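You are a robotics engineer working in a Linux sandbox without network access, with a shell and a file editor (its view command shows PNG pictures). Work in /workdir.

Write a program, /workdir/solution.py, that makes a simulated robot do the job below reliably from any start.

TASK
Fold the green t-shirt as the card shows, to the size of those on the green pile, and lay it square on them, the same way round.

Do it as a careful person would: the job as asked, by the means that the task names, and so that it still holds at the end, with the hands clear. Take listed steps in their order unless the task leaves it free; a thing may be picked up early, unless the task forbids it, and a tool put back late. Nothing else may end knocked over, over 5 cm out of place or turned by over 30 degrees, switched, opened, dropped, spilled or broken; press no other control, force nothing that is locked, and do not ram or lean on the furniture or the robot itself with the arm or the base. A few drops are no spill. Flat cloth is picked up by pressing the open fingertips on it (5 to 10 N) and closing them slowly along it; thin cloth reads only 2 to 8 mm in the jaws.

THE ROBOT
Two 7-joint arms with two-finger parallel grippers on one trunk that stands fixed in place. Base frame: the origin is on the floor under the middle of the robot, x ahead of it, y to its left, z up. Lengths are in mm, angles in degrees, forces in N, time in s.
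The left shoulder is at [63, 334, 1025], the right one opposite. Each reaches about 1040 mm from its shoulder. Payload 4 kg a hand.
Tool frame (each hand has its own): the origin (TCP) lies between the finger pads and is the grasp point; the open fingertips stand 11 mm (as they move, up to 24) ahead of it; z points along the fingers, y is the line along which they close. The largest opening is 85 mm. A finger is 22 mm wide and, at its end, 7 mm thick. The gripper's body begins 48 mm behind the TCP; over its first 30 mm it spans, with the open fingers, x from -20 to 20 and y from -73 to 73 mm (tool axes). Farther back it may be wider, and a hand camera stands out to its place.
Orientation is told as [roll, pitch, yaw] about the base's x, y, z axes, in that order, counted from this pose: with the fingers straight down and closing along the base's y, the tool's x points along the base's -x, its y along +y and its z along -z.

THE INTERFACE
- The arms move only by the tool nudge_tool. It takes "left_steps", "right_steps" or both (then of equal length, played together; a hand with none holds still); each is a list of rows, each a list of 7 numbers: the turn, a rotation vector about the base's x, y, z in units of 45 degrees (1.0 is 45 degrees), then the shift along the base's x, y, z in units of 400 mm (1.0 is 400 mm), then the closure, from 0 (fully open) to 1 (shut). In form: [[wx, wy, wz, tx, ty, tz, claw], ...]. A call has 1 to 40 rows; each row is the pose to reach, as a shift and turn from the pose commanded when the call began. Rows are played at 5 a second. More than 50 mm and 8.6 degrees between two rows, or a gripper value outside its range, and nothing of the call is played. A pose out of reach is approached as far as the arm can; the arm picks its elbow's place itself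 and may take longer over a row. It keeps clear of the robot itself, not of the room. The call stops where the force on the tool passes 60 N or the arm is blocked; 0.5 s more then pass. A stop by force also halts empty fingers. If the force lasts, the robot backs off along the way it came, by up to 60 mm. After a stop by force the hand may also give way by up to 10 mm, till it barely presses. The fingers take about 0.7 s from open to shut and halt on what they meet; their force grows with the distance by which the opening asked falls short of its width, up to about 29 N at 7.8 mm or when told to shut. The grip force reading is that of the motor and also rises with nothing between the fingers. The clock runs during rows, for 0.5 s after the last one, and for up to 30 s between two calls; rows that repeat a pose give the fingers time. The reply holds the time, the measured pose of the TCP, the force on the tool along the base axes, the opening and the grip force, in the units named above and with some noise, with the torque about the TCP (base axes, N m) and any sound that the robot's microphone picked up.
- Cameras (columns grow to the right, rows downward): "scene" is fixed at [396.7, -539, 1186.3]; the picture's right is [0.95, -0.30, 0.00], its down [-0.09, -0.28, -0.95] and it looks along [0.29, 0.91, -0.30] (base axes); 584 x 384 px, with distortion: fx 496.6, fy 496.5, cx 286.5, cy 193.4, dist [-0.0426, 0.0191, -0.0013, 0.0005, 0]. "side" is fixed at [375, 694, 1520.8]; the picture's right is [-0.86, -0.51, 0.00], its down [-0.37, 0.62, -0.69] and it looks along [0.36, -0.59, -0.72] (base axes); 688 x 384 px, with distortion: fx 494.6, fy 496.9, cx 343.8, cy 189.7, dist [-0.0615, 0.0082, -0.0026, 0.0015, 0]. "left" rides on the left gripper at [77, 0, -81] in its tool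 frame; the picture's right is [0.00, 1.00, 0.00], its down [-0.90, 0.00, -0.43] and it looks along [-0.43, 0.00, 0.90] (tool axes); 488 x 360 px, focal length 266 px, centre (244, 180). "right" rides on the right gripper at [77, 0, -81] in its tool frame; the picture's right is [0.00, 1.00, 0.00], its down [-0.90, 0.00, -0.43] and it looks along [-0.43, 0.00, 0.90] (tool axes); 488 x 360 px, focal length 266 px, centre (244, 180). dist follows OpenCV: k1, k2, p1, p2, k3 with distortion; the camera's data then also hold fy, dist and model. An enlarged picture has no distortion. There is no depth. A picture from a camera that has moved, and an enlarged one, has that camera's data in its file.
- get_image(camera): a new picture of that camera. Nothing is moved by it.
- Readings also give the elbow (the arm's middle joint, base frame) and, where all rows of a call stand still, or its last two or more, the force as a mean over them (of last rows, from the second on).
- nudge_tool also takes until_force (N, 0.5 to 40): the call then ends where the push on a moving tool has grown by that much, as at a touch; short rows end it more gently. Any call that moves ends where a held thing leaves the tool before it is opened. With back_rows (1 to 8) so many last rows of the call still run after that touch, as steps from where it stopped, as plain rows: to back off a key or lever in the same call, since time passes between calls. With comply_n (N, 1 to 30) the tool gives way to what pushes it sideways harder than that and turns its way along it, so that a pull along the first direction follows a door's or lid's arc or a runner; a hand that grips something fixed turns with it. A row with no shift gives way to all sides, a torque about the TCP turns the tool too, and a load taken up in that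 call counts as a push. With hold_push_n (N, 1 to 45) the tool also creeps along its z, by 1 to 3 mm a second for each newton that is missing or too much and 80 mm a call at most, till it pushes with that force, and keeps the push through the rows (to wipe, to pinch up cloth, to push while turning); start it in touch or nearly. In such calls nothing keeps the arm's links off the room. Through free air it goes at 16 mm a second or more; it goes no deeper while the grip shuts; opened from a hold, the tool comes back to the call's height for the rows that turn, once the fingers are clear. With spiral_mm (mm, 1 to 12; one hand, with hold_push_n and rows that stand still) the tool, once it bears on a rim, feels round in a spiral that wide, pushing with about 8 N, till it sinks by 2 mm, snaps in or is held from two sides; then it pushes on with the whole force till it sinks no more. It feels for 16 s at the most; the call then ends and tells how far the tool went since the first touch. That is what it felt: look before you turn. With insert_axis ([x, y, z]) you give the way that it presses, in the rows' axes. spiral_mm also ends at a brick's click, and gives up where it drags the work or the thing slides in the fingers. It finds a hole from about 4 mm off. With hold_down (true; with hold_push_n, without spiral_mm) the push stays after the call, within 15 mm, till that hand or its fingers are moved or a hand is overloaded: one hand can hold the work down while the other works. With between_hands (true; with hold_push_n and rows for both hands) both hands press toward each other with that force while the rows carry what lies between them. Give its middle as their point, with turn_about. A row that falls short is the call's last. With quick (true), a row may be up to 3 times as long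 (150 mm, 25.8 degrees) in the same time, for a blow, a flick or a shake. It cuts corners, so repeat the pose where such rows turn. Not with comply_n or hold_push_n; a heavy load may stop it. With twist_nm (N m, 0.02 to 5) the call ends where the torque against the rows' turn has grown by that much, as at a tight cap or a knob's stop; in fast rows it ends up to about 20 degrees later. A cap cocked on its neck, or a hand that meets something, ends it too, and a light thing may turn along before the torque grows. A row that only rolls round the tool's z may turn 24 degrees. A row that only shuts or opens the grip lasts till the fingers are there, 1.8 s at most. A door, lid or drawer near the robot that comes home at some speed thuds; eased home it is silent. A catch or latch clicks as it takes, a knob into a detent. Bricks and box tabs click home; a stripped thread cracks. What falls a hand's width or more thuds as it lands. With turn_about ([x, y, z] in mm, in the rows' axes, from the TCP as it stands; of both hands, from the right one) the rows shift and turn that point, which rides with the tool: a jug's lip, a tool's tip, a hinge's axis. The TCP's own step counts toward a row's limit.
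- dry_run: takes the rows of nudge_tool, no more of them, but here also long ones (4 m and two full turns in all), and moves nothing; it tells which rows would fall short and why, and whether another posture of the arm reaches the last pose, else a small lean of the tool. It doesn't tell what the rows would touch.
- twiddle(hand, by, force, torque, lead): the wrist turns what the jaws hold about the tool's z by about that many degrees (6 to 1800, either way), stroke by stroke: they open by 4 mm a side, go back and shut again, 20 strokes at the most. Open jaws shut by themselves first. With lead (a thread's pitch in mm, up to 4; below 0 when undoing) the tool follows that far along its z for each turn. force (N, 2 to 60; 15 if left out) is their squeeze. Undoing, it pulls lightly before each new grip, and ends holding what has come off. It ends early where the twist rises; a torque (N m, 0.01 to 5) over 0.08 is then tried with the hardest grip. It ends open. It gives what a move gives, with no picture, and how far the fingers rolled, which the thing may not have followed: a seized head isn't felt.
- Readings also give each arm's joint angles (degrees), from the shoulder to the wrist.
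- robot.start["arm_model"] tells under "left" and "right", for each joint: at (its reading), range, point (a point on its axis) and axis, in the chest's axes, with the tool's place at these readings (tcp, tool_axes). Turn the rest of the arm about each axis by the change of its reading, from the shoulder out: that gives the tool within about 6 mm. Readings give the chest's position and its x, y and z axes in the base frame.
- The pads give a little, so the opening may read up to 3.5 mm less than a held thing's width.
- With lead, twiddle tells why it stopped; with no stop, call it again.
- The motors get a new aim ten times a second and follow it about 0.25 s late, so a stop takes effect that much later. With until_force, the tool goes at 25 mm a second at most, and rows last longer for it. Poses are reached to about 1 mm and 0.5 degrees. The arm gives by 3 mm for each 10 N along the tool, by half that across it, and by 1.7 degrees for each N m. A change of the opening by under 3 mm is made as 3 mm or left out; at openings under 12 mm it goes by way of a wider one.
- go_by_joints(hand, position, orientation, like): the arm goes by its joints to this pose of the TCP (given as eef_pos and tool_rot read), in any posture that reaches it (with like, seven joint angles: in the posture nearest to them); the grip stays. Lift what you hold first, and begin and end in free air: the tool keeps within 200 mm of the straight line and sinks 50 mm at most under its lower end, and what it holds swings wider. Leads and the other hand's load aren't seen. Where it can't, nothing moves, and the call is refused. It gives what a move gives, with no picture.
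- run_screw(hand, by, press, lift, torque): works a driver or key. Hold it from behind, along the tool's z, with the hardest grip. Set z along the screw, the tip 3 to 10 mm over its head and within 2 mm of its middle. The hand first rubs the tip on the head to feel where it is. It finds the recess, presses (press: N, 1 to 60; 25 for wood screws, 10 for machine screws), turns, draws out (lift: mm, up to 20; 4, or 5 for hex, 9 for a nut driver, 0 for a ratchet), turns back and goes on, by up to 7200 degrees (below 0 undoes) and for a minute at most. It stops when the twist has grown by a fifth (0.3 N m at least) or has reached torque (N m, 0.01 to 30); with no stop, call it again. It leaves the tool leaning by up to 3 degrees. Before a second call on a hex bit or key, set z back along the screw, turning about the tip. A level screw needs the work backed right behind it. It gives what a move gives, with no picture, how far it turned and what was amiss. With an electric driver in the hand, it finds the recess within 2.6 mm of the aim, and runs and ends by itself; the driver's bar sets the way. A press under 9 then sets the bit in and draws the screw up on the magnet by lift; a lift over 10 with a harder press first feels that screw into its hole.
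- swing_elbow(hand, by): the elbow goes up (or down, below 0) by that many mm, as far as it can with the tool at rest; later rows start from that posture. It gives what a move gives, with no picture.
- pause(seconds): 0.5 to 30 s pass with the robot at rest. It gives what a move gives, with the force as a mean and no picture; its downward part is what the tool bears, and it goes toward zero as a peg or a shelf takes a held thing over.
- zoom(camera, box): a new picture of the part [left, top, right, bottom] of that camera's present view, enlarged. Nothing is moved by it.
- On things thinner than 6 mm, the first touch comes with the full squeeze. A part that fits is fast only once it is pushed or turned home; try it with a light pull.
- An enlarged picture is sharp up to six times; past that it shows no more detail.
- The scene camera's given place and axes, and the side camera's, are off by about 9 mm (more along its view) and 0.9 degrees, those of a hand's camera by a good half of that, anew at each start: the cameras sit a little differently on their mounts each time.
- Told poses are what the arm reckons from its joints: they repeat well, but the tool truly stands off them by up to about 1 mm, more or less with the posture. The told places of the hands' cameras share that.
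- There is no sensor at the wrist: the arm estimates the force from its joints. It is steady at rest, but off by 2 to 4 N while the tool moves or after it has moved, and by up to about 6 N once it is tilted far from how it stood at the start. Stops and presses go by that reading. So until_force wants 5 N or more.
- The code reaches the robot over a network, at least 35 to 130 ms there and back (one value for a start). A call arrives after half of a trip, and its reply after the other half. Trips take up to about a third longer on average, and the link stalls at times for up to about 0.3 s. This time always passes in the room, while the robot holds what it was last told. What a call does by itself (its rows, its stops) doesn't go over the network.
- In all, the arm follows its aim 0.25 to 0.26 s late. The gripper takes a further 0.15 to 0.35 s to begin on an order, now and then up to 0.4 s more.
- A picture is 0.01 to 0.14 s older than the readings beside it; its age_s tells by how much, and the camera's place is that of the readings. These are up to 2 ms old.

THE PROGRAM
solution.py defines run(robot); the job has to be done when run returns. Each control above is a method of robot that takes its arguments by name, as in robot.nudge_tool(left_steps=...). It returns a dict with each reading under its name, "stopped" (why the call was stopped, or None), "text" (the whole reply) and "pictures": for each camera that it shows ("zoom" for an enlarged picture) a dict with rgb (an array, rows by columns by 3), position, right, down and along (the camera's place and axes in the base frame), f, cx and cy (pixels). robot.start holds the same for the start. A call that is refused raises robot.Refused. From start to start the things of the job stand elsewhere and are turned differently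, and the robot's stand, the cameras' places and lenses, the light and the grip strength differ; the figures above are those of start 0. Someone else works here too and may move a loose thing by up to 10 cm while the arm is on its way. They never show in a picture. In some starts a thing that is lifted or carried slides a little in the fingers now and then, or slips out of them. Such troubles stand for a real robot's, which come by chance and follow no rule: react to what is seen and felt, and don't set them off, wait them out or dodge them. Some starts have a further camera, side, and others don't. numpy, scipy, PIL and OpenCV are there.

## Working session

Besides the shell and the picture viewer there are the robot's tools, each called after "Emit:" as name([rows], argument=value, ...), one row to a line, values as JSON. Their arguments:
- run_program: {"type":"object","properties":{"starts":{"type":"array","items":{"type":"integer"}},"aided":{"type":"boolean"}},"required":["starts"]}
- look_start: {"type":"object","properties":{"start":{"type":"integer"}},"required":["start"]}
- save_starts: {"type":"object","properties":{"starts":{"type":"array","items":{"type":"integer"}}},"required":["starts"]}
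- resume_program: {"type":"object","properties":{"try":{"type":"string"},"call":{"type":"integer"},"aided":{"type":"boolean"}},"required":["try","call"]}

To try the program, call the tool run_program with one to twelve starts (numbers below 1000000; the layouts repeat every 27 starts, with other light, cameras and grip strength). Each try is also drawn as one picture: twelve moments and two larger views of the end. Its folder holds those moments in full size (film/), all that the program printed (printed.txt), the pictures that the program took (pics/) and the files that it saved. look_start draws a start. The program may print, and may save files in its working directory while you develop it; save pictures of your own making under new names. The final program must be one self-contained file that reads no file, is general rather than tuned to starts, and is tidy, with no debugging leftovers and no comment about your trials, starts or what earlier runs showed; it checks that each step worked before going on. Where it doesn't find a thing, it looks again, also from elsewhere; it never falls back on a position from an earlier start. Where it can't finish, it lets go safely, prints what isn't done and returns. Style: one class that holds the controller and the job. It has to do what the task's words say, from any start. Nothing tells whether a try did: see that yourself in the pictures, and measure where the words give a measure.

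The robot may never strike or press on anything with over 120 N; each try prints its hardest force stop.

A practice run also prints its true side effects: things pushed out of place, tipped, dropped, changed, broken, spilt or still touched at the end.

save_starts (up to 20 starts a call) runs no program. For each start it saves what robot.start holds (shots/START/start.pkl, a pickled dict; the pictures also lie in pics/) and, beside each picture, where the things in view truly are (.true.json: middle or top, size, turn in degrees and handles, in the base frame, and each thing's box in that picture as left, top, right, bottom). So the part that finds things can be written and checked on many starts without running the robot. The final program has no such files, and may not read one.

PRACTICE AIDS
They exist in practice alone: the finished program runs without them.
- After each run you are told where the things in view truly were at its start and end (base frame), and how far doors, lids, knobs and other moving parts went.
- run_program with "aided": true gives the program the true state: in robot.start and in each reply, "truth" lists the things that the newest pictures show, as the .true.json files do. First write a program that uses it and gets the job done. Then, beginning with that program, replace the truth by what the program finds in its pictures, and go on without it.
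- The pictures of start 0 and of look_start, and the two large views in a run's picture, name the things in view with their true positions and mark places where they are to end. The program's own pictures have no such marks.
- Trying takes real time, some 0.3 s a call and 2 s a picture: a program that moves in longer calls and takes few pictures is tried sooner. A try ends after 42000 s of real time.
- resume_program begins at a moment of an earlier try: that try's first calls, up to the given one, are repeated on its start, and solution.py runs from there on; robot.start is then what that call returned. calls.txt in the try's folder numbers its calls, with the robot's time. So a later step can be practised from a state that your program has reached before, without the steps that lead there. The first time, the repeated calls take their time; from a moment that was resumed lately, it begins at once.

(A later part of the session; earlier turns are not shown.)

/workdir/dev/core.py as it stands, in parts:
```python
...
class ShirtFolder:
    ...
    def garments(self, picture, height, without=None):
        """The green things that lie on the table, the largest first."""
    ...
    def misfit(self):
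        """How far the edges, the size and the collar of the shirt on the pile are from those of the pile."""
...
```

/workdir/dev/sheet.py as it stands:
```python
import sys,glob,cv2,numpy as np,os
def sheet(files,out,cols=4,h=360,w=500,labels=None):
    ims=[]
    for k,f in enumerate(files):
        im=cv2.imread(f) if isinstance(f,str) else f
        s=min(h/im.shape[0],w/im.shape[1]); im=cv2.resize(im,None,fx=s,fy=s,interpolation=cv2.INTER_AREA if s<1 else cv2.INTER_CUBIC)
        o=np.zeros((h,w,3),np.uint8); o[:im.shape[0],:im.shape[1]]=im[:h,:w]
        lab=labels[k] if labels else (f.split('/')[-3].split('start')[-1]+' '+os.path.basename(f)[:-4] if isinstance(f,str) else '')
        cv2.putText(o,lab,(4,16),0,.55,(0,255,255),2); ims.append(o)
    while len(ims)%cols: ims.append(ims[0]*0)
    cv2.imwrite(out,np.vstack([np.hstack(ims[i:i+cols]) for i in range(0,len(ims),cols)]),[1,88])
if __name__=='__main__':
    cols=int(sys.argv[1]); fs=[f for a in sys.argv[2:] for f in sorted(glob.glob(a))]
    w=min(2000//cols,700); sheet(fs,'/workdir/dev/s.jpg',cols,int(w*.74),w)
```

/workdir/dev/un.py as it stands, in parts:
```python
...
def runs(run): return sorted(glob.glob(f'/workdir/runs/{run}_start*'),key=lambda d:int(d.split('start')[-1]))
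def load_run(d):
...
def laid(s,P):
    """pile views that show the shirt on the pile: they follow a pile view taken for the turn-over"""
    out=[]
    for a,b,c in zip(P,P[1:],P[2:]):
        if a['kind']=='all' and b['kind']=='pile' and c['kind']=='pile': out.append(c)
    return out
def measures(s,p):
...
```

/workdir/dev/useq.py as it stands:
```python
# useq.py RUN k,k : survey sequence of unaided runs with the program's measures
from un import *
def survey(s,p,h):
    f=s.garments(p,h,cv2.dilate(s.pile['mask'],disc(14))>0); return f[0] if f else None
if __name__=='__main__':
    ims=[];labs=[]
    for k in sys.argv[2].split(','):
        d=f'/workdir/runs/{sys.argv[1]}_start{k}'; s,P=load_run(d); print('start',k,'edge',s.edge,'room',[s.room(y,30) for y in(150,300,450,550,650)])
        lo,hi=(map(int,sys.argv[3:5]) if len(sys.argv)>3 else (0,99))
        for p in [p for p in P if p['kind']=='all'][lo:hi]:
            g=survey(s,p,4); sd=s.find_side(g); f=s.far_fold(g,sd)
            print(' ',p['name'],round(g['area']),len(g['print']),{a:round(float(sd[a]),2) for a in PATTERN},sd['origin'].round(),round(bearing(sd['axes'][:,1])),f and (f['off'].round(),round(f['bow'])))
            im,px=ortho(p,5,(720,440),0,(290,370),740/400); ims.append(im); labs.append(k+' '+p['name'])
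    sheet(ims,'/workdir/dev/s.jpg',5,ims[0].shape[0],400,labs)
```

View /workdir/dev/a.jpg

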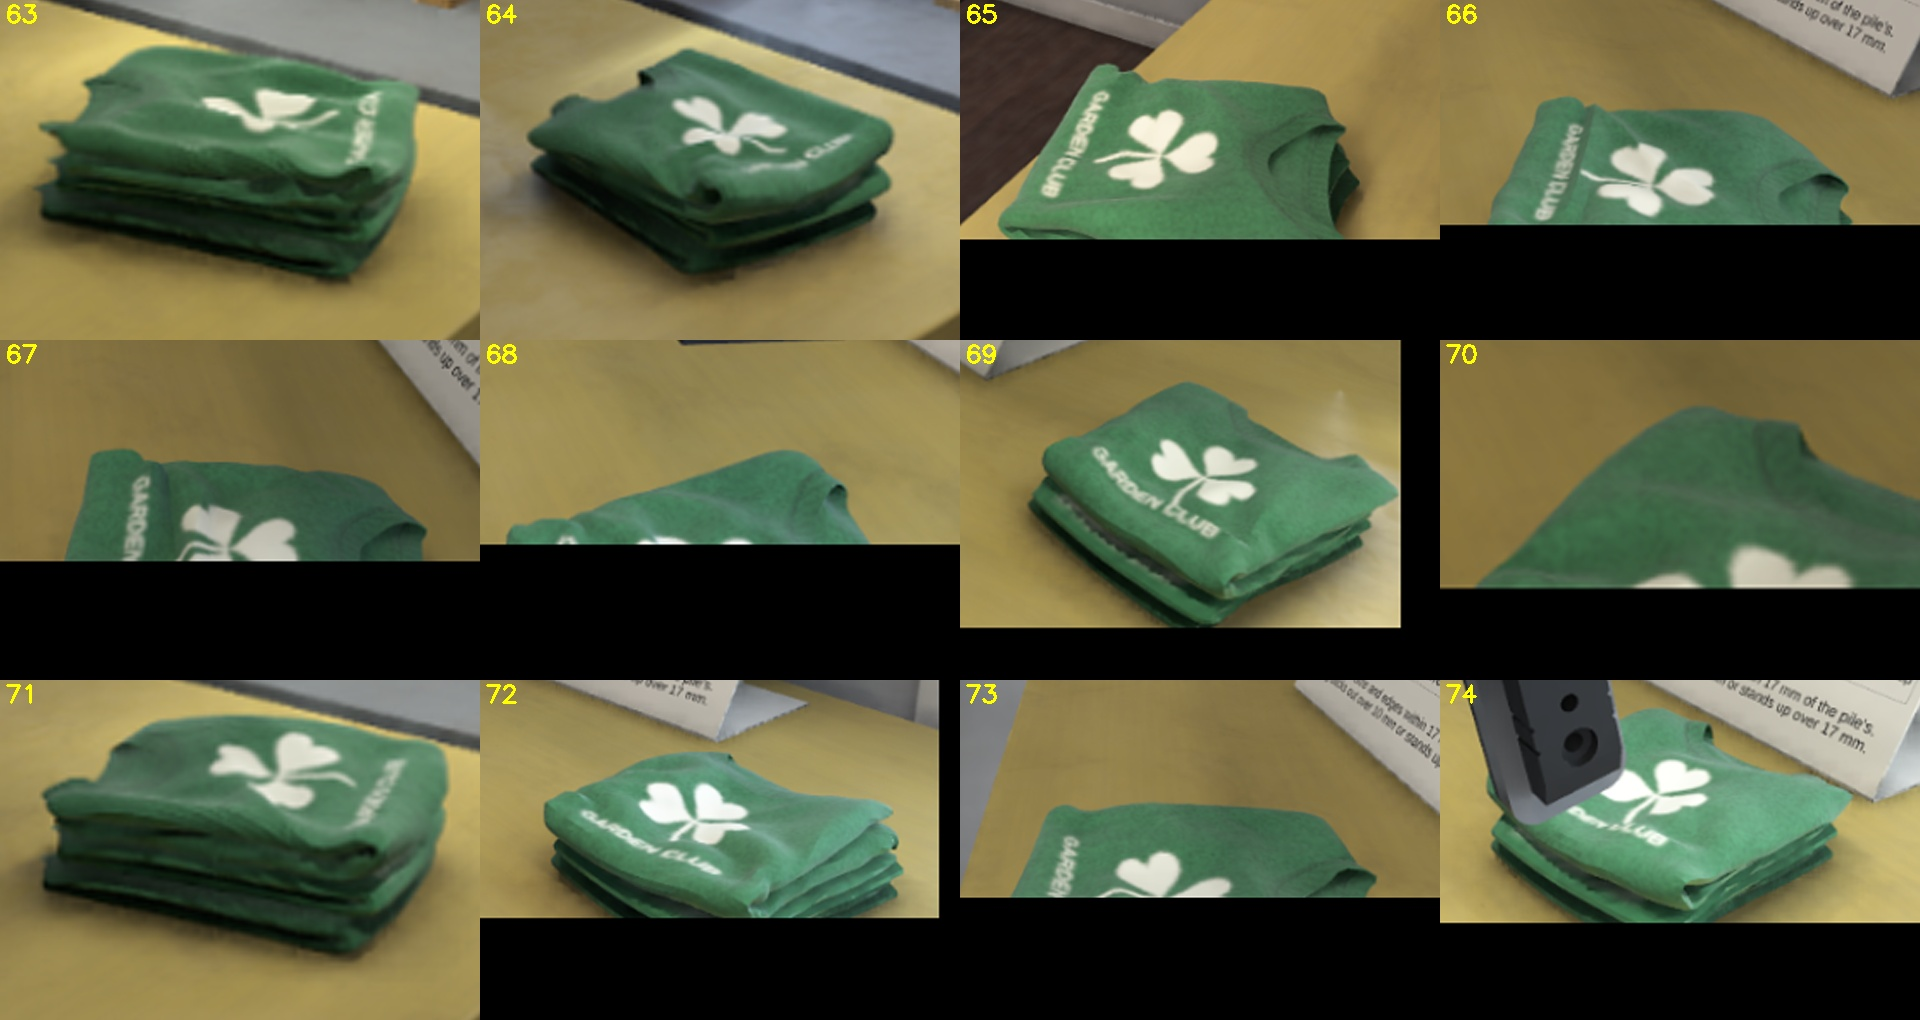

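```bash
cd /workdir/dev; python3 useq.py 021 66 2 18; cp s.jpg s1.jpg; python3 useq.py 021 72,69,73 2 22 | awk '$3<40 || /start/'
```

```text
start 66 edge 496.0 room [np.float64(934.0), np.float64(895.0), np.float64(854.5), np.float64(848.5), np.float64(1200.0)]
  056 50609 0 {'neck': 0.78, 'sleeve': 0.53, 'side': 0.0, 'hem': 0.0} [694. 399.] -16 None
  067 42548 0 {'neck': 0.63, 'sleeve': 0.6, 'side': 0.0, 'hem': 0.0} [718. 361.] 164 None
  080 70461 118 {'neck': 0.12, 'sleeve': 0.7, 'side': 0.67, 'hem': 0.31} [984. 505.] -136 None
  091 103471 0 {'neck': 0.77, 'sleeve': 0.92, 'side': 0.95, 'hem': 0.95} [782. 706.] -100 (array([ -4., -17.]), 8)
  102 111038 785 {'neck': 0.9, 'sleeve': 0.89, 'side': 0.95, 'hem': 0.93} [774. 704.] -100 None
  113 116217 0 {'neck': 0.87, 'sleeve': 0.91, 'side': 0.96, 'hem': 0.93} [758. 702.] -100 (array([20., 19.]), 11)
  125 108180 468 {'neck': 0.89, 'sleeve': 0.9, 'side': 0.93, 'hem': 0.98} [767. 707.] -100 None
  136 104346 0 {'neck': 0.95, 'sleeve': 0.91, 'side': 0.95, 'hem': 0.98} [780. 704.] -99 (array([ -3., -21.]), 7)
  146 109357 343 {'neck': 0.98, 'sleeve': 0.88, 'side': 0.96, 'hem': 0.97} [776. 704.] -98 None
  158 102020 0 {'neck': 0.88, 'sleeve': 0.89, 'side': 0.79, 'hem': 0.03} [776. 705.] -100 None
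  168 104746 114 {'neck': 0.93, 'sleeve': 0.87, 'side': 0.78, 'hem': 0.66} [780. 698.] -98 None
  179 106461 0 {'neck': 0.95, 'sleeve': 0.9, 'side': 0.95, 'hem': 0.95} [782. 709.] -99 (array([-11.,  -2.]), 5)
  189 110151 355 {'neck': 0.97, 'sleeve': 0.88, 'side': 0.95, 'hem': 0.96} [785. 708.] -101 None
  199 109703 0 {'neck': 0.95, 'sleeve': 0.88, 'side': 0.93, 'hem': 0.86} [792. 714.] -102 (array([-8.,  5.]), 19)
  210 110758 666 {'neck': 0.94, 'sleeve': 0.87, 'side': 0.96, 'hem': 0.92} [783. 707.] -100 None
  220 108439 0 {'neck': 0.85, 'sleeve': 0.86, 'side': 0.9, 'hem': 0.95} [781. 703.] -100 (array([ 3., -2.]), 7)
start 72 edge 493.0 room [np.float64(944.5), np.float64(934.0), np.float64(925.0), np.float64(989.5), np.float64(1200.0)]
  055 91901 0 {'neck': 0.71, 'sleeve': 0.87, 'side': 0.76, 'hem': 0.01} [635. 538.] -42 None
  079 115988 0 {'neck': 0.94, 'sleeve': 0.89, 'side': 0.96, 'hem': 0.9} [769. 714.] -102 (array([ 9., 15.]), 5)
  102 107006 0 {'neck': 0.95, 'sleeve': 0.87, 'side': 0.96, 'hem': 0.86} [772. 709.] -99 (array([  3., -21.]), 10)
  125 106427 0 {'neck': 0.86, 'sleeve': 0.88, 'side': 0.87, 'hem': 0.78} [786. 718.] -102 (array([-12.,   4.]), 8)
  146 109544 0 {'neck': 0.94, 'sleeve': 0.89, 'side': 0.94, 'hem': 0.93} [776. 706.] -99 (array([ 5., -9.]), 6)
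  158 73584 0 {'neck': 0.4, 'sleeve': 0.17, 'side': 0.97, 'hem': 0.61} [623. 292.] 78 None
  172 38664 0 {'neck': 0.28, 'sleeve': 0.81, 'side': 0.11, 'hem': 0.0} [529. 236.] 46 None
  223 110990 0 {'neck': 0.92, 'sleeve': 0.82, 'side': 0.95, 'hem': 0.93} [777. 707.] -101 (array([ 4., -3.]), 14)
  243 110889 0 {'neck': 0.92, 'sleeve': 0.88, 'side': 0.97, 'hem': 0.89} [781. 710.] -101 (array([-2.,  0.]), 7)
  252 74336 0 {'neck': 0.27, 'sleeve': 0.19, 'side': 0.99, 'hem': 0.76} [850. 693.] -100 None
  266 38390 0 {'neck': 0.44, 'sleeve': 0.8, 'side': 0.05, 'hem': 0.0} [761. 415.] -156 None
start 69 edge 496.0 room [np.float64(809.5), np.float64(841.0), np.float64(896.5), np.float64(932.5), np.float64(1200.0)]
  055 92210 0 {'neck': 0.59, 'sleeve': 0.89, 'side': 0.85, 'hem': 0.12} [570. 532.] -39 None
  080 102476 0 {'neck': 0.89, 'sleeve': 0.89, 'side': 0.85, 'hem': 0.84} [793. 708.] -99 (array([ -3., -21.]), 5)
  103 109976 0 {'neck': 0.96, 'sleeve': 0.86, 'side': 0.95, 'hem': 0.84} [799. 710.] -102 (array([-9.,  5.]), 6)
  114 72104 0 {'neck': 0.44, 'sleeve': 0.26, 'side': 0.88, 'hem': 0.72} [706. 723.] -98 None
  129 38574 0 {'neck': 0.44, 'sleeve': 0.76, 'side': 0.03, 'hem': 0.0} [675. 432.] -39 None
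start 73 edge 493.0 room [np.float64(874.0), np.float64(847.0), np.float64(854.5), np.float64(1200.0), np.float64(1200.0)]
  080 111483 0 {'neck': 0.96, 'sleeve': 0.91, 'side': 0.97, 'hem': 0.92} [777. 704.] -102 (array([3., 5.]), 9)
  091 73881 0 {'neck': 0.41, 'sleeve': 0.14, 'side': 0.97, 'hem': 0.59} [623. 291.] 78 None
  106 38846 0 {'neck': 0.42, 'sleeve': 0.79, 'side': 0.07, 'hem': 0.0} [675. 432.] -41 None
  162 110905 0 {'neck': 0.92, 'sleeve': 0.86, 'side': 0.96, 'hem': 0.94} [760. 702.] -98 (array([14., -9.]), 9)
  183 108614 0 {'neck': 0.95, 'sleeve': 0.89, 'side': 0.96, 'hem': 0.9} [788. 711.] -101 (array([-15.,   5.]), 7)
  203 113931 0 {'neck': 0.96, 'sleeve': 0.88, 'side': 0.97, 'hem': 0.9} [769. 707.] -100 (array([9., 7.]), 6)
  213 75818 0 {'neck': 0.32, 'sleeve': 0.18, 'side': 0.98, 'hem': 0.76} [842. 692.] -99 None
  227 39539 0 {'neck': 0.47, 'sleeve': 0.79, 'side': 0.06, 'hem': 0.0} [675. 435.] -40 None
  278 107600 0 {'neck': 0.93, 'sleeve': 0.85, 'side': 0.85, 'hem': 0.91} [783. 705.] -101 (array([ 1., -7.]), 9)
  287 73847 0 {'neck': 0.37, 'sleeve': 0.28, 'side': 0.99, 'hem': 0.76} [860. 690.] -103 None
  302 38099 0 {'neck': 0.3, 'sleeve': 0.8, 'side': 0.09, 'hem': 0.0} [515. 238.] 46 None
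```

View /workdir/dev/s1.jpg

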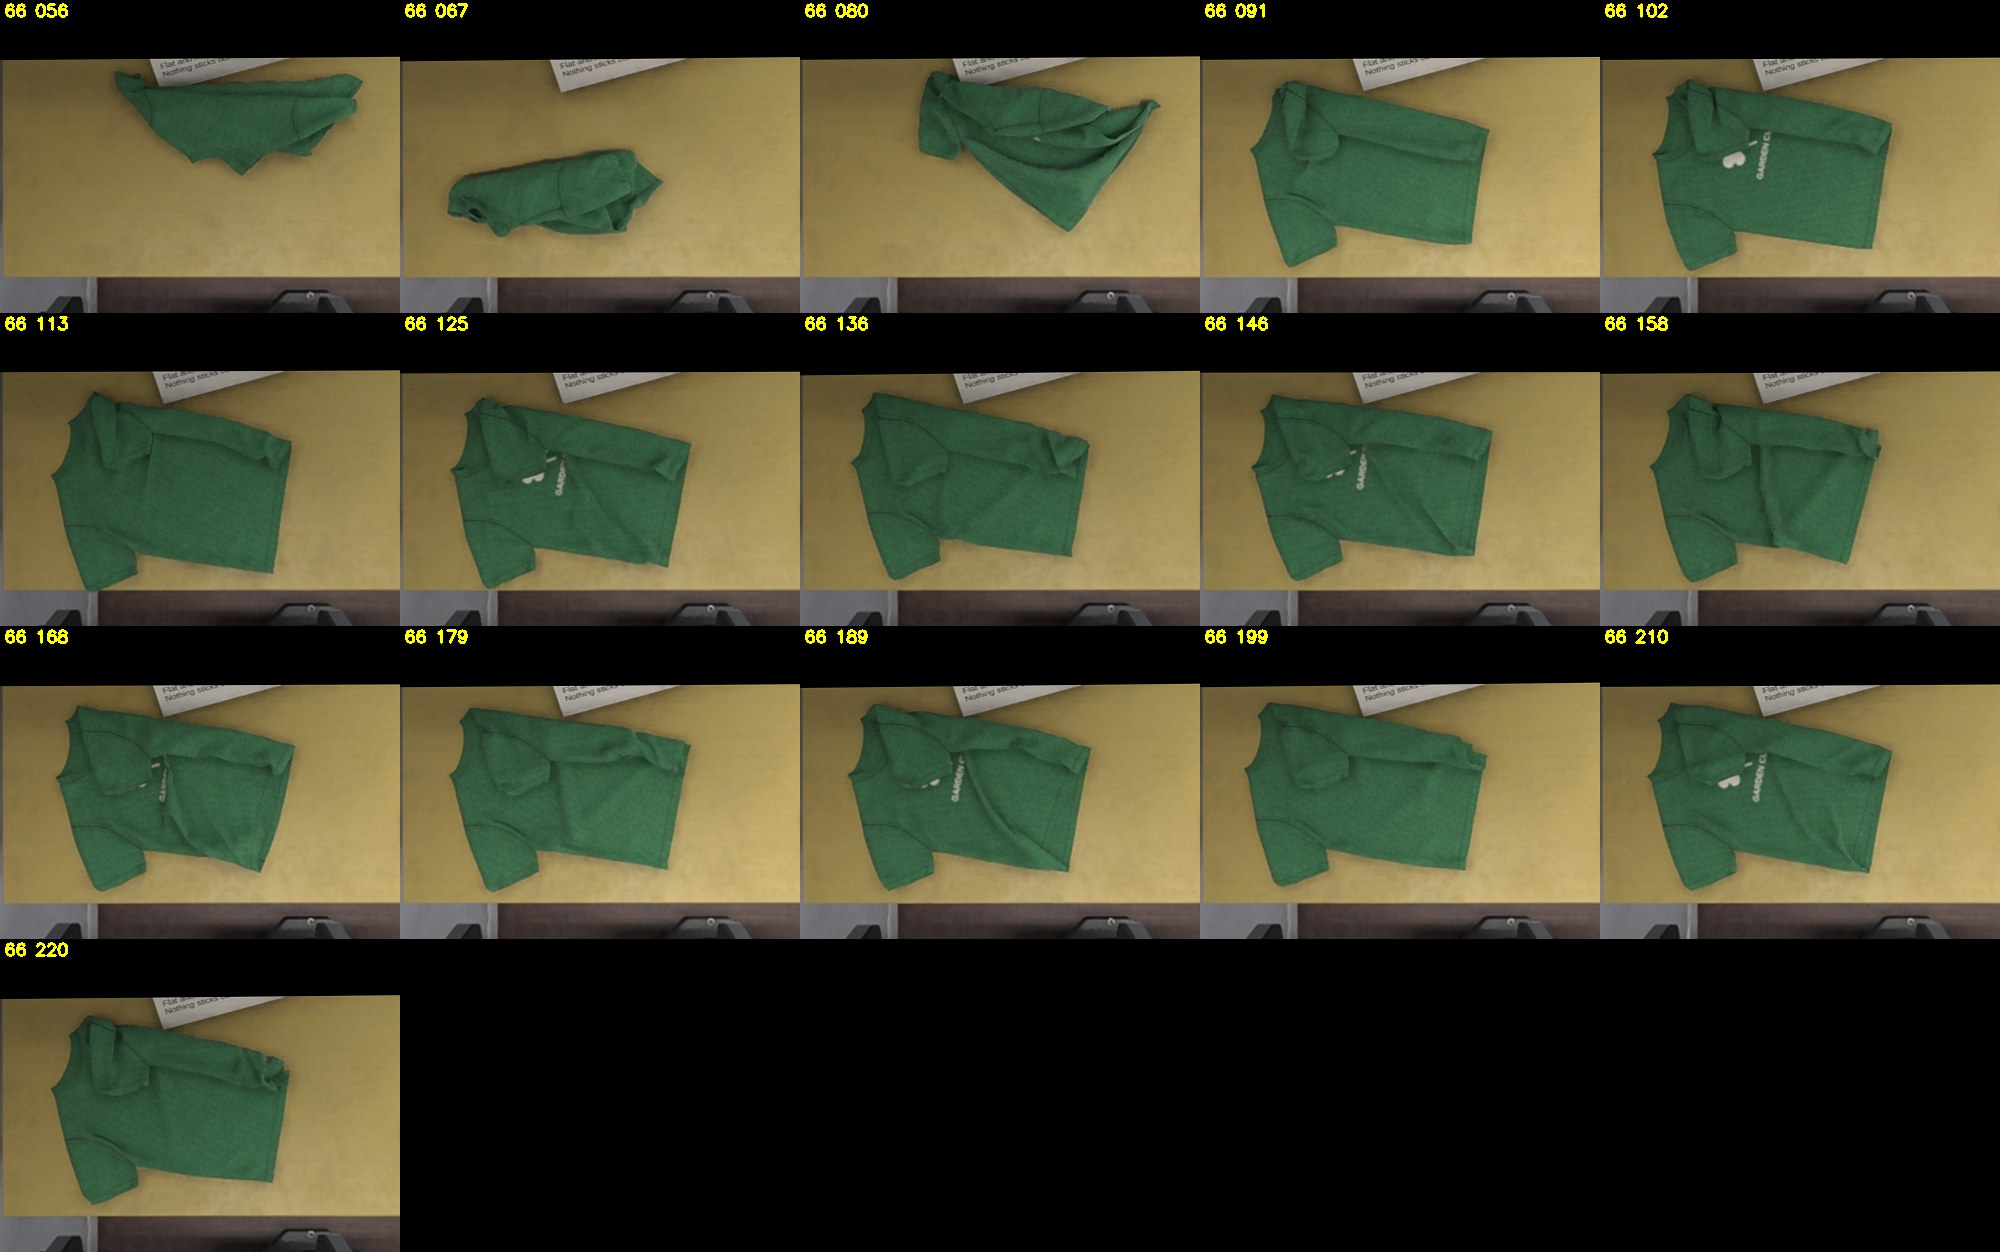

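```bash
cd /workdir/dev; python3 useq.py 021 63 11 18; cp s.jpg s1.jpg; python3 useq.py 021 67 6 17; cp s.jpg s2.jpg;  python3 useq.py 021 71 3 24; python3 -c "
import cv2,numpy as np
a,b=cv2.imread('s1.jpg'),cv2.imread('s2.jpg'); cv2.imwrite('s1.jpg',np.vstack([a,b]))"
```

```text
start 63 edge 494.5 room [np.float64(979.0), np.float64(967.0), np.float64(955.0), np.float64(953.5), np.float64(1200.0)]
  186 37276 0 {'neck': 0.4, 'sleeve': 0.79, 'side': 0.06, 'hem': 0.0} [781. 414.] -158 None
  215 57076 1805 {'neck': 0.08, 'sleeve': 0.65, 'side': 0.32, 'hem': 0.07} [438. 701.] -66 None
  227 72205 636 {'neck': 0.5, 'sleeve': 0.79, 'side': 0.05, 'hem': 0.01} [809. 183.] 81 None
  238 47243 0 {'neck': 0.51, 'sleeve': 0.46, 'side': 0.32, 'hem': 0.17} [827. 331.] 104 None
  251 100015 962 {'neck': 0.92, 'sleeve': 0.83, 'side': 0.3, 'hem': 0.08} [631. 530.] -56 None
  261 55474 90 {'neck': 0.52, 'sleeve': 0.71, 'side': 0.0, 'hem': 0.0} [750. 540.] -158 None
  272 88360 0 {'neck': 0.82, 'sleeve': 0.89, 'side': 0.81, 'hem': 0.06} [657. 549.] -50 None
start 67 edge 494.5 room [np.float64(955.0), np.float64(946.0), np.float64(940.0), np.float64(1200.0), np.float64(1200.0)]
  106 37647 0 {'neck': 0.3, 'sleeve': 0.79, 'side': 0.11, 'hem': 0.0} [506. 236.] 47 None
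  138 43870 1566 {'neck': 0.74, 'sleeve': 0.77, 'side': 0.0, 'hem': 0.0} [502. 616.] -10 None
  149 51964 314 {'neck': 0.78, 'sleeve': 0.55, 'side': 0.0, 'hem': 0.0} [581. 378.] 12 None
  160 94529 574 {'neck': 0.84, 'sleeve': 0.83, 'side': 0.77, 'hem': 0.0} [597. 290.] 28 None
  171 58635 1764 {'neck': 0.78, 'sleeve': 0.74, 'side': 0.0, 'hem': 0.0} [569. 507.] 3 None
  182 111290 0 {'neck': 0.0, 'sleeve': 0.48, 'side': 0.96, 'hem': 0.93} [934. 383.] 178 None
  192 51478 0 {'neck': 0.79, 'sleeve': 0.52, 'side': 0.0, 'hem': 0.0} [560. 487.] -4 None
  203 96284 601 {'neck': 0.89, 'sleeve': 0.89, 'side': 0.73, 'hem': 0.0} [609. 488.] -38 None
  215 96268 0 {'neck': 0.95, 'sleeve': 0.93, 'side': 0.66, 'hem': 0.02} [769. 713.] -99 None
  225 51372 351 {'neck': 0.51, 'sleeve': 0.65, 'side': 0.12, 'hem': 0.0} [691. 571.] -140 None
  236 106522 1559 {'neck': 0.91, 'sleeve': 0.86, 'side': 0.79, 'hem': 0.27} [653. 544.] -54 None
start 71 edge 499.0 room [np.float64(893.5), np.float64(874.0), np.float64(863.5), np.float64(1200.0), np.float64(1200.0)]
  068 104756 539 {'neck': 0.83, 'sleeve': 0.86, 'side': 0.94, 'hem': 0.86} [785. 717.] -98 None
  079 107813 0 {'neck': 0.95, 'sleeve': 0.89, 'side': 0.92, 'hem': 0.9} [796. 702.] -101 (array([-6., -9.]), 3)
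  090 68398 0 {'neck': 0.51, 'sleeve': 0.78, 'side': 0.0, 'hem': 0.0} [703. 552.] -37 None
  102 51984 48 {'neck': 0.54, 'sleeve': 0.78, 'side': 0.0, 'hem': 0.0} [712. 447.] 173 None
  115 96592 171 {'neck': 0.77, 'sleeve': 0.79, 'side': 0.01, 'hem': 0.29} [848. 592.] -92 None
  126 49898 0 {'neck': 0.74, 'sleeve': 0.61, 'side': 0.0, 'hem': 0.0} [767. 474.] -180 None
  138 90281 360 {'neck': 0.66, 'sleeve': 0.83, 'side': 0.89, 'hem': 0.08} [650. 553.] -48 None
  149 106886 0 {'neck': 0.84, 'sleeve': 0.92, 'side': 0.92, 'hem': 0.74} [777. 719.] -98 (array([ 6., -6.]), 10)
  159 76462 0 {'neck': 0.3, 'sleeve': 0.35, 'side': 0.95, 'hem': 0.82} [844. 709.] -100 None
  174 39737 0 {'neck': 0.4, 'sleeve': 0.8, 'side': 0.07, 'hem': 0.0} [770. 418.] -158 None
  204 56261 1502 {'neck': 0.51, 'sleeve': 0.64, 'side': 0.03, 'hem': 0.0} [559. 617.] -31 None
  216 80147 1420 {'neck': 0.22, 'sleeve': 0.75, 'side': 0.35, 'hem': 0.56} [955. 572.] -113 None
  227 52130 2046 {'neck': 0.84, 'sleeve': 0.49, 'side': 0.01, 'hem': 0.0} [737. 305.] 166 None
  239 79693 998 {'neck': 0.47, 'sleeve': 0.73, 'side': 0.29, 'hem': 0.38} [891. 579.] -91 None
  250 37876 312 {'neck': 0.67, 'sleeve': 0.59, 'side': 0.0, 'hem': 0.0} [556. 297.] 23 None
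  262 80264 399 {'neck': 0.64, 'sleeve': 0.75, 'side': 0.2, 'hem': 0.01} [724. 206.] 51 None
  273 61654 0 {'neck': 0.69, 'sleeve': 0.57, 'side': 0.16, 'hem': 0.0} [554. 554.] -16 None
  285 77828 24 {'neck': 0.9, 'sleeve': 0.84, 'side': 0.52, 'hem': 0.0} [720. 506.] -52 None
  296 53906 0 {'neck': 0.39, 'sleeve': 0.74, 'side': 0.0, 'hem': 0.0} [794. 426.] 157 None
  308 90063 395 {'neck': 0.92, 'sleeve': 0.9, 'side': 0.86, 'hem': 0.01} [652. 533.] -44 None
  320 107546 0 {'neck': 0.95, 'sleeve': 0.94, 'side': 0.88, 'hem': 0.92} [793. 712.] -100 (array([-4., -5.]), 5)
```

View /workdir/dev/s1.jpg

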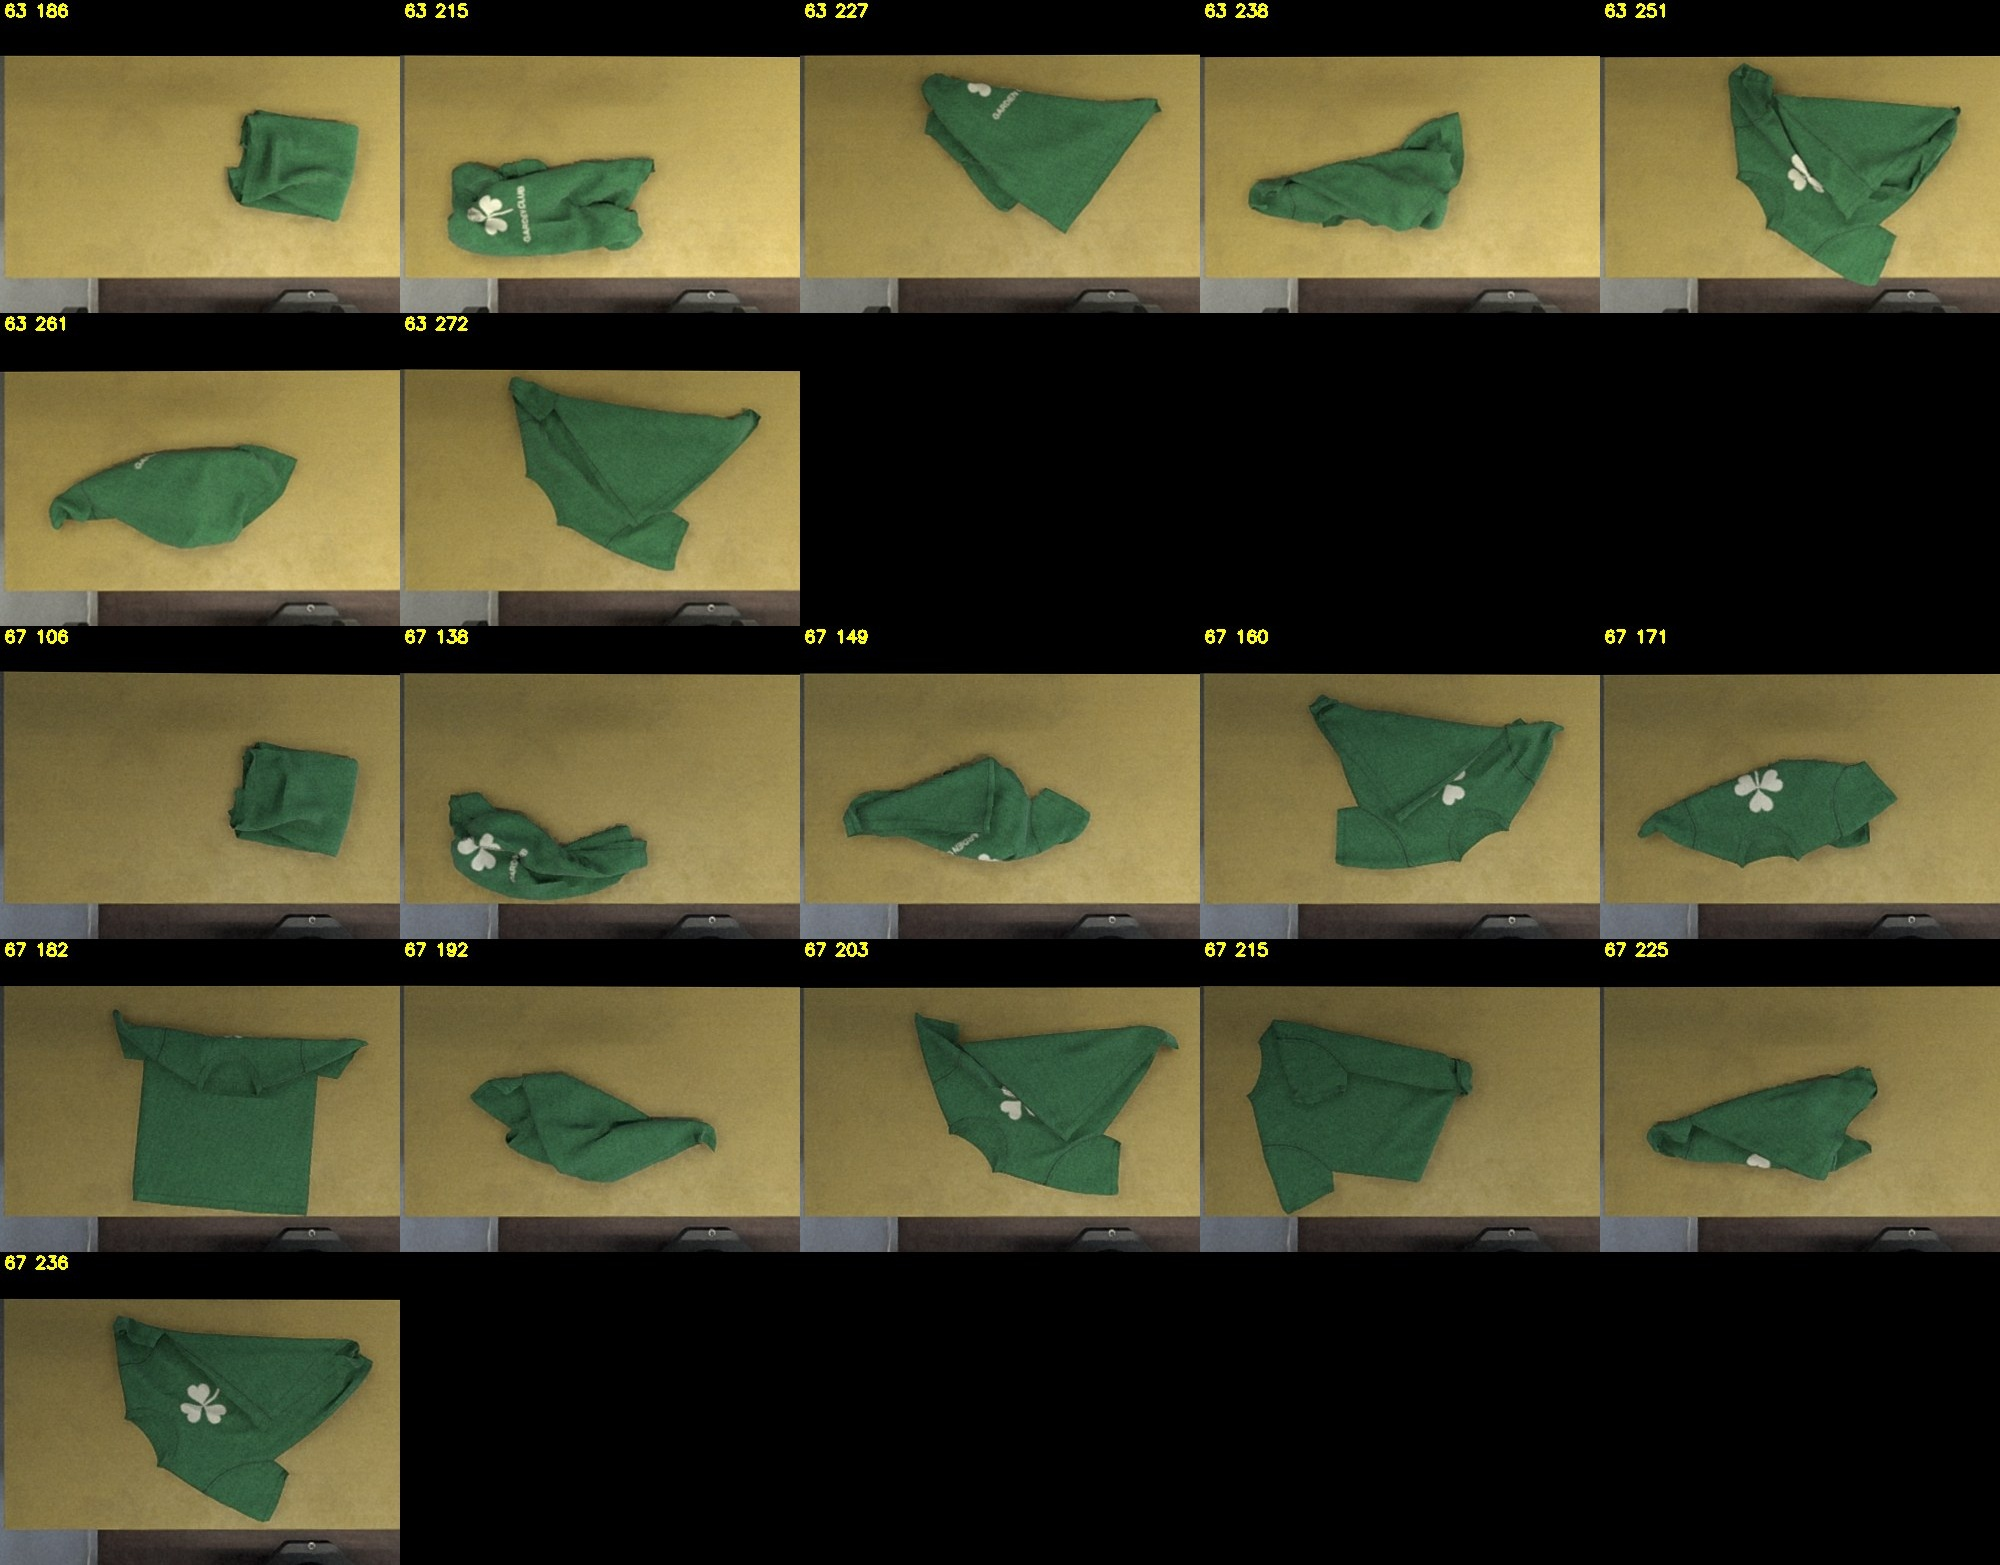

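View /workdir/dev/s.jpg

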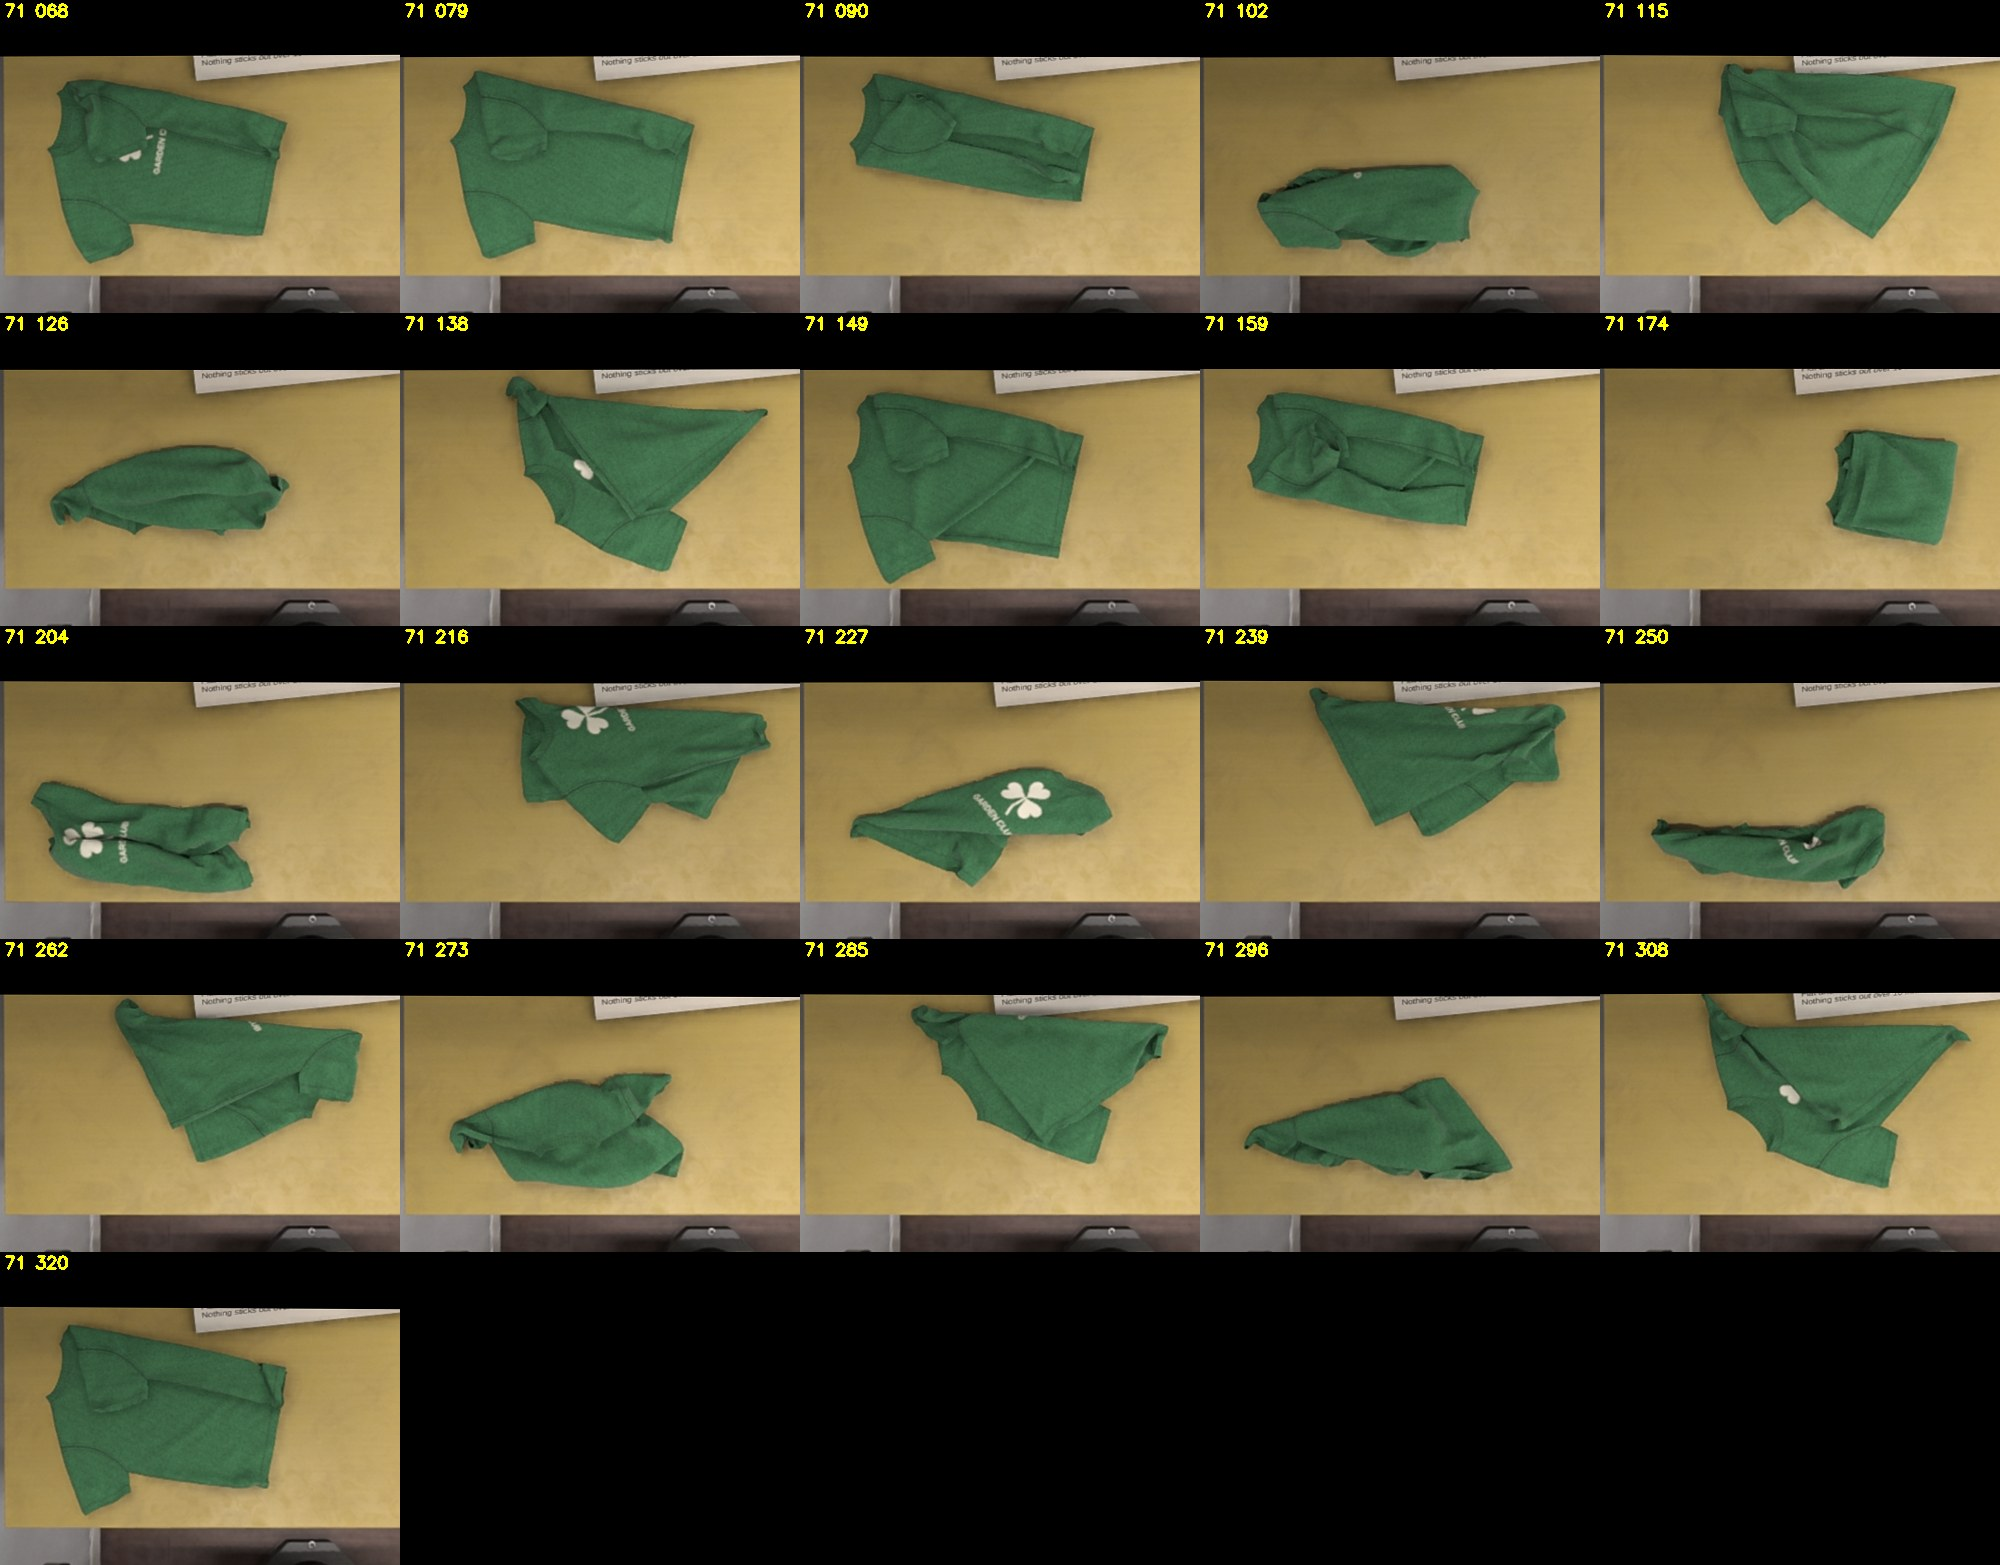

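```bash
cd /workdir/dev; cat > umis.py <<'E'
# the program's own misfit parts, with the pile as measured just before each turn-over
from un import *
for d in runs(sys.argv[1]):
    s,P=load_run(d); L=laid(s,P)
    for p in L:
        i=[q is p for q in P].index(True)
        s.pile=next(filter(None,map(s.as_folded,s.garments(P[i-1],0.7*41.3)))); s.look=lambda pose=None:p
        m=measures(s,p)
        print(d.split('start')[-1],p['name'],'last' if p is L[-1] else 'redo',f"pile {s.pile['width']:.0f}x{s.pile['length']:.0f} misfit {s.misfit():.1f}",f"edge {max(m['top'],m['foot'],m['left'],m['right']):.0f} w {m['left']+m['right']:.0f} l {m['top']+m['foot']:.0f} neck {m['neck_a']:.0f},{m['neck_s']:.0f} turn {m['turn']}")
E
python3 umis.py 021
```

```text
63 121 redo pile 180x220 misfit 20.9 edge 15 w 21 l 11 neck 12,19 turn 6
63 200 redo pile 180x220 misfit 17.6 edge 14 w 18 l 10 neck 12,4 turn 0
63 330 last pile 180x220 misfit 20.9 edge 15 w 21 l 7 neck 8,-1 turn 2
64 122 redo pile 181x220 misfit 24.8 edge 16 w 23 l 7 neck -9,25 turn 6
64 201 redo pile 180x221 misfit 31.4 edge 20 w 31 l 2 neck 4,-7 turn 0
64 276 last pile 180x221 misfit 22.2 edge 22 w 21 l 15 neck -2,14 turn 4
65 123 last pile 180x220 misfit 17.2 edge 10 w 17 l 10 neck -0,6 turn 2
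66 257 last pile 180x220 misfit 19.3 edge 17 w 19 l 14 neck 9,8 turn 4
67 122 redo pile 179x220 misfit 19.0 edge 10 w 19 l 10 neck 11,5 turn 2
67 304 redo pile 179x219 misfit 31.7 edge 17 w 32 l 4 neck 5,-11 turn -4
67 377 last pile 179x219 misfit 21.7 edge 14 w 22 l 12 neck 12,-0 turn -2
68 122 redo pile 179x220 misfit 10.9 edge 9 w 11 l 0 neck -1,-11 turn -2
68 200 last pile 180x219 misfit 12.4 edge 9 w 12 l 7 neck 6,3 turn 0
69 143 last pile 179x218 misfit 17.1 edge 16 w 17 l 5 neck 16,-9 turn 0
70 121 redo pile 181x221 misfit 19.3 edge 13 w 19 l 1 neck 2,-11 turn 0
70 202 last pile 181x221 misfit 12.4 edge 7 w 8 l 12 neck 3,9 turn 2
71 188 redo pile 180x220 misfit 23.6 edge 19 w 19 l 8 neck 24,-1 turn 2
71 361 last pile 179x220 misfit 8.3 edge 6 w 7 l 7 neck 8,-2 turn 0
72 186 redo pile 180x220 misfit 22.1 edge 19 w 22 l 19 neck 8,12 turn 2
72 280 last pile 180x220 misfit 13.3 edge 11 w 13 l 6 neck -5,13 turn 4
73 122 redo pile 179x219 misfit 19.3 edge 19 w 18 l 6 neck 8,-10 turn -2
73 241 redo pile 179x219 misfit 24.5 edge 16 w 24 l 6 neck 5,5 turn 2
73 317 redo pile 179x219 misfit 26.8 edge 17 w 27 l 1 neck 8,-9 turn -2
73 406 last pile 179x219 misfit 20.1 edge 10 w 20 l 7 neck 10,-5 turn 0
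74 121 redo pile 179x219 misfit 23.8 edge 13 w 24 l 2 neck -8,-2 turn -2
74 200 last pile 179x219 misfit 14.2 edge 13 w 14 l 10 neck 7,-5 turn 0
```

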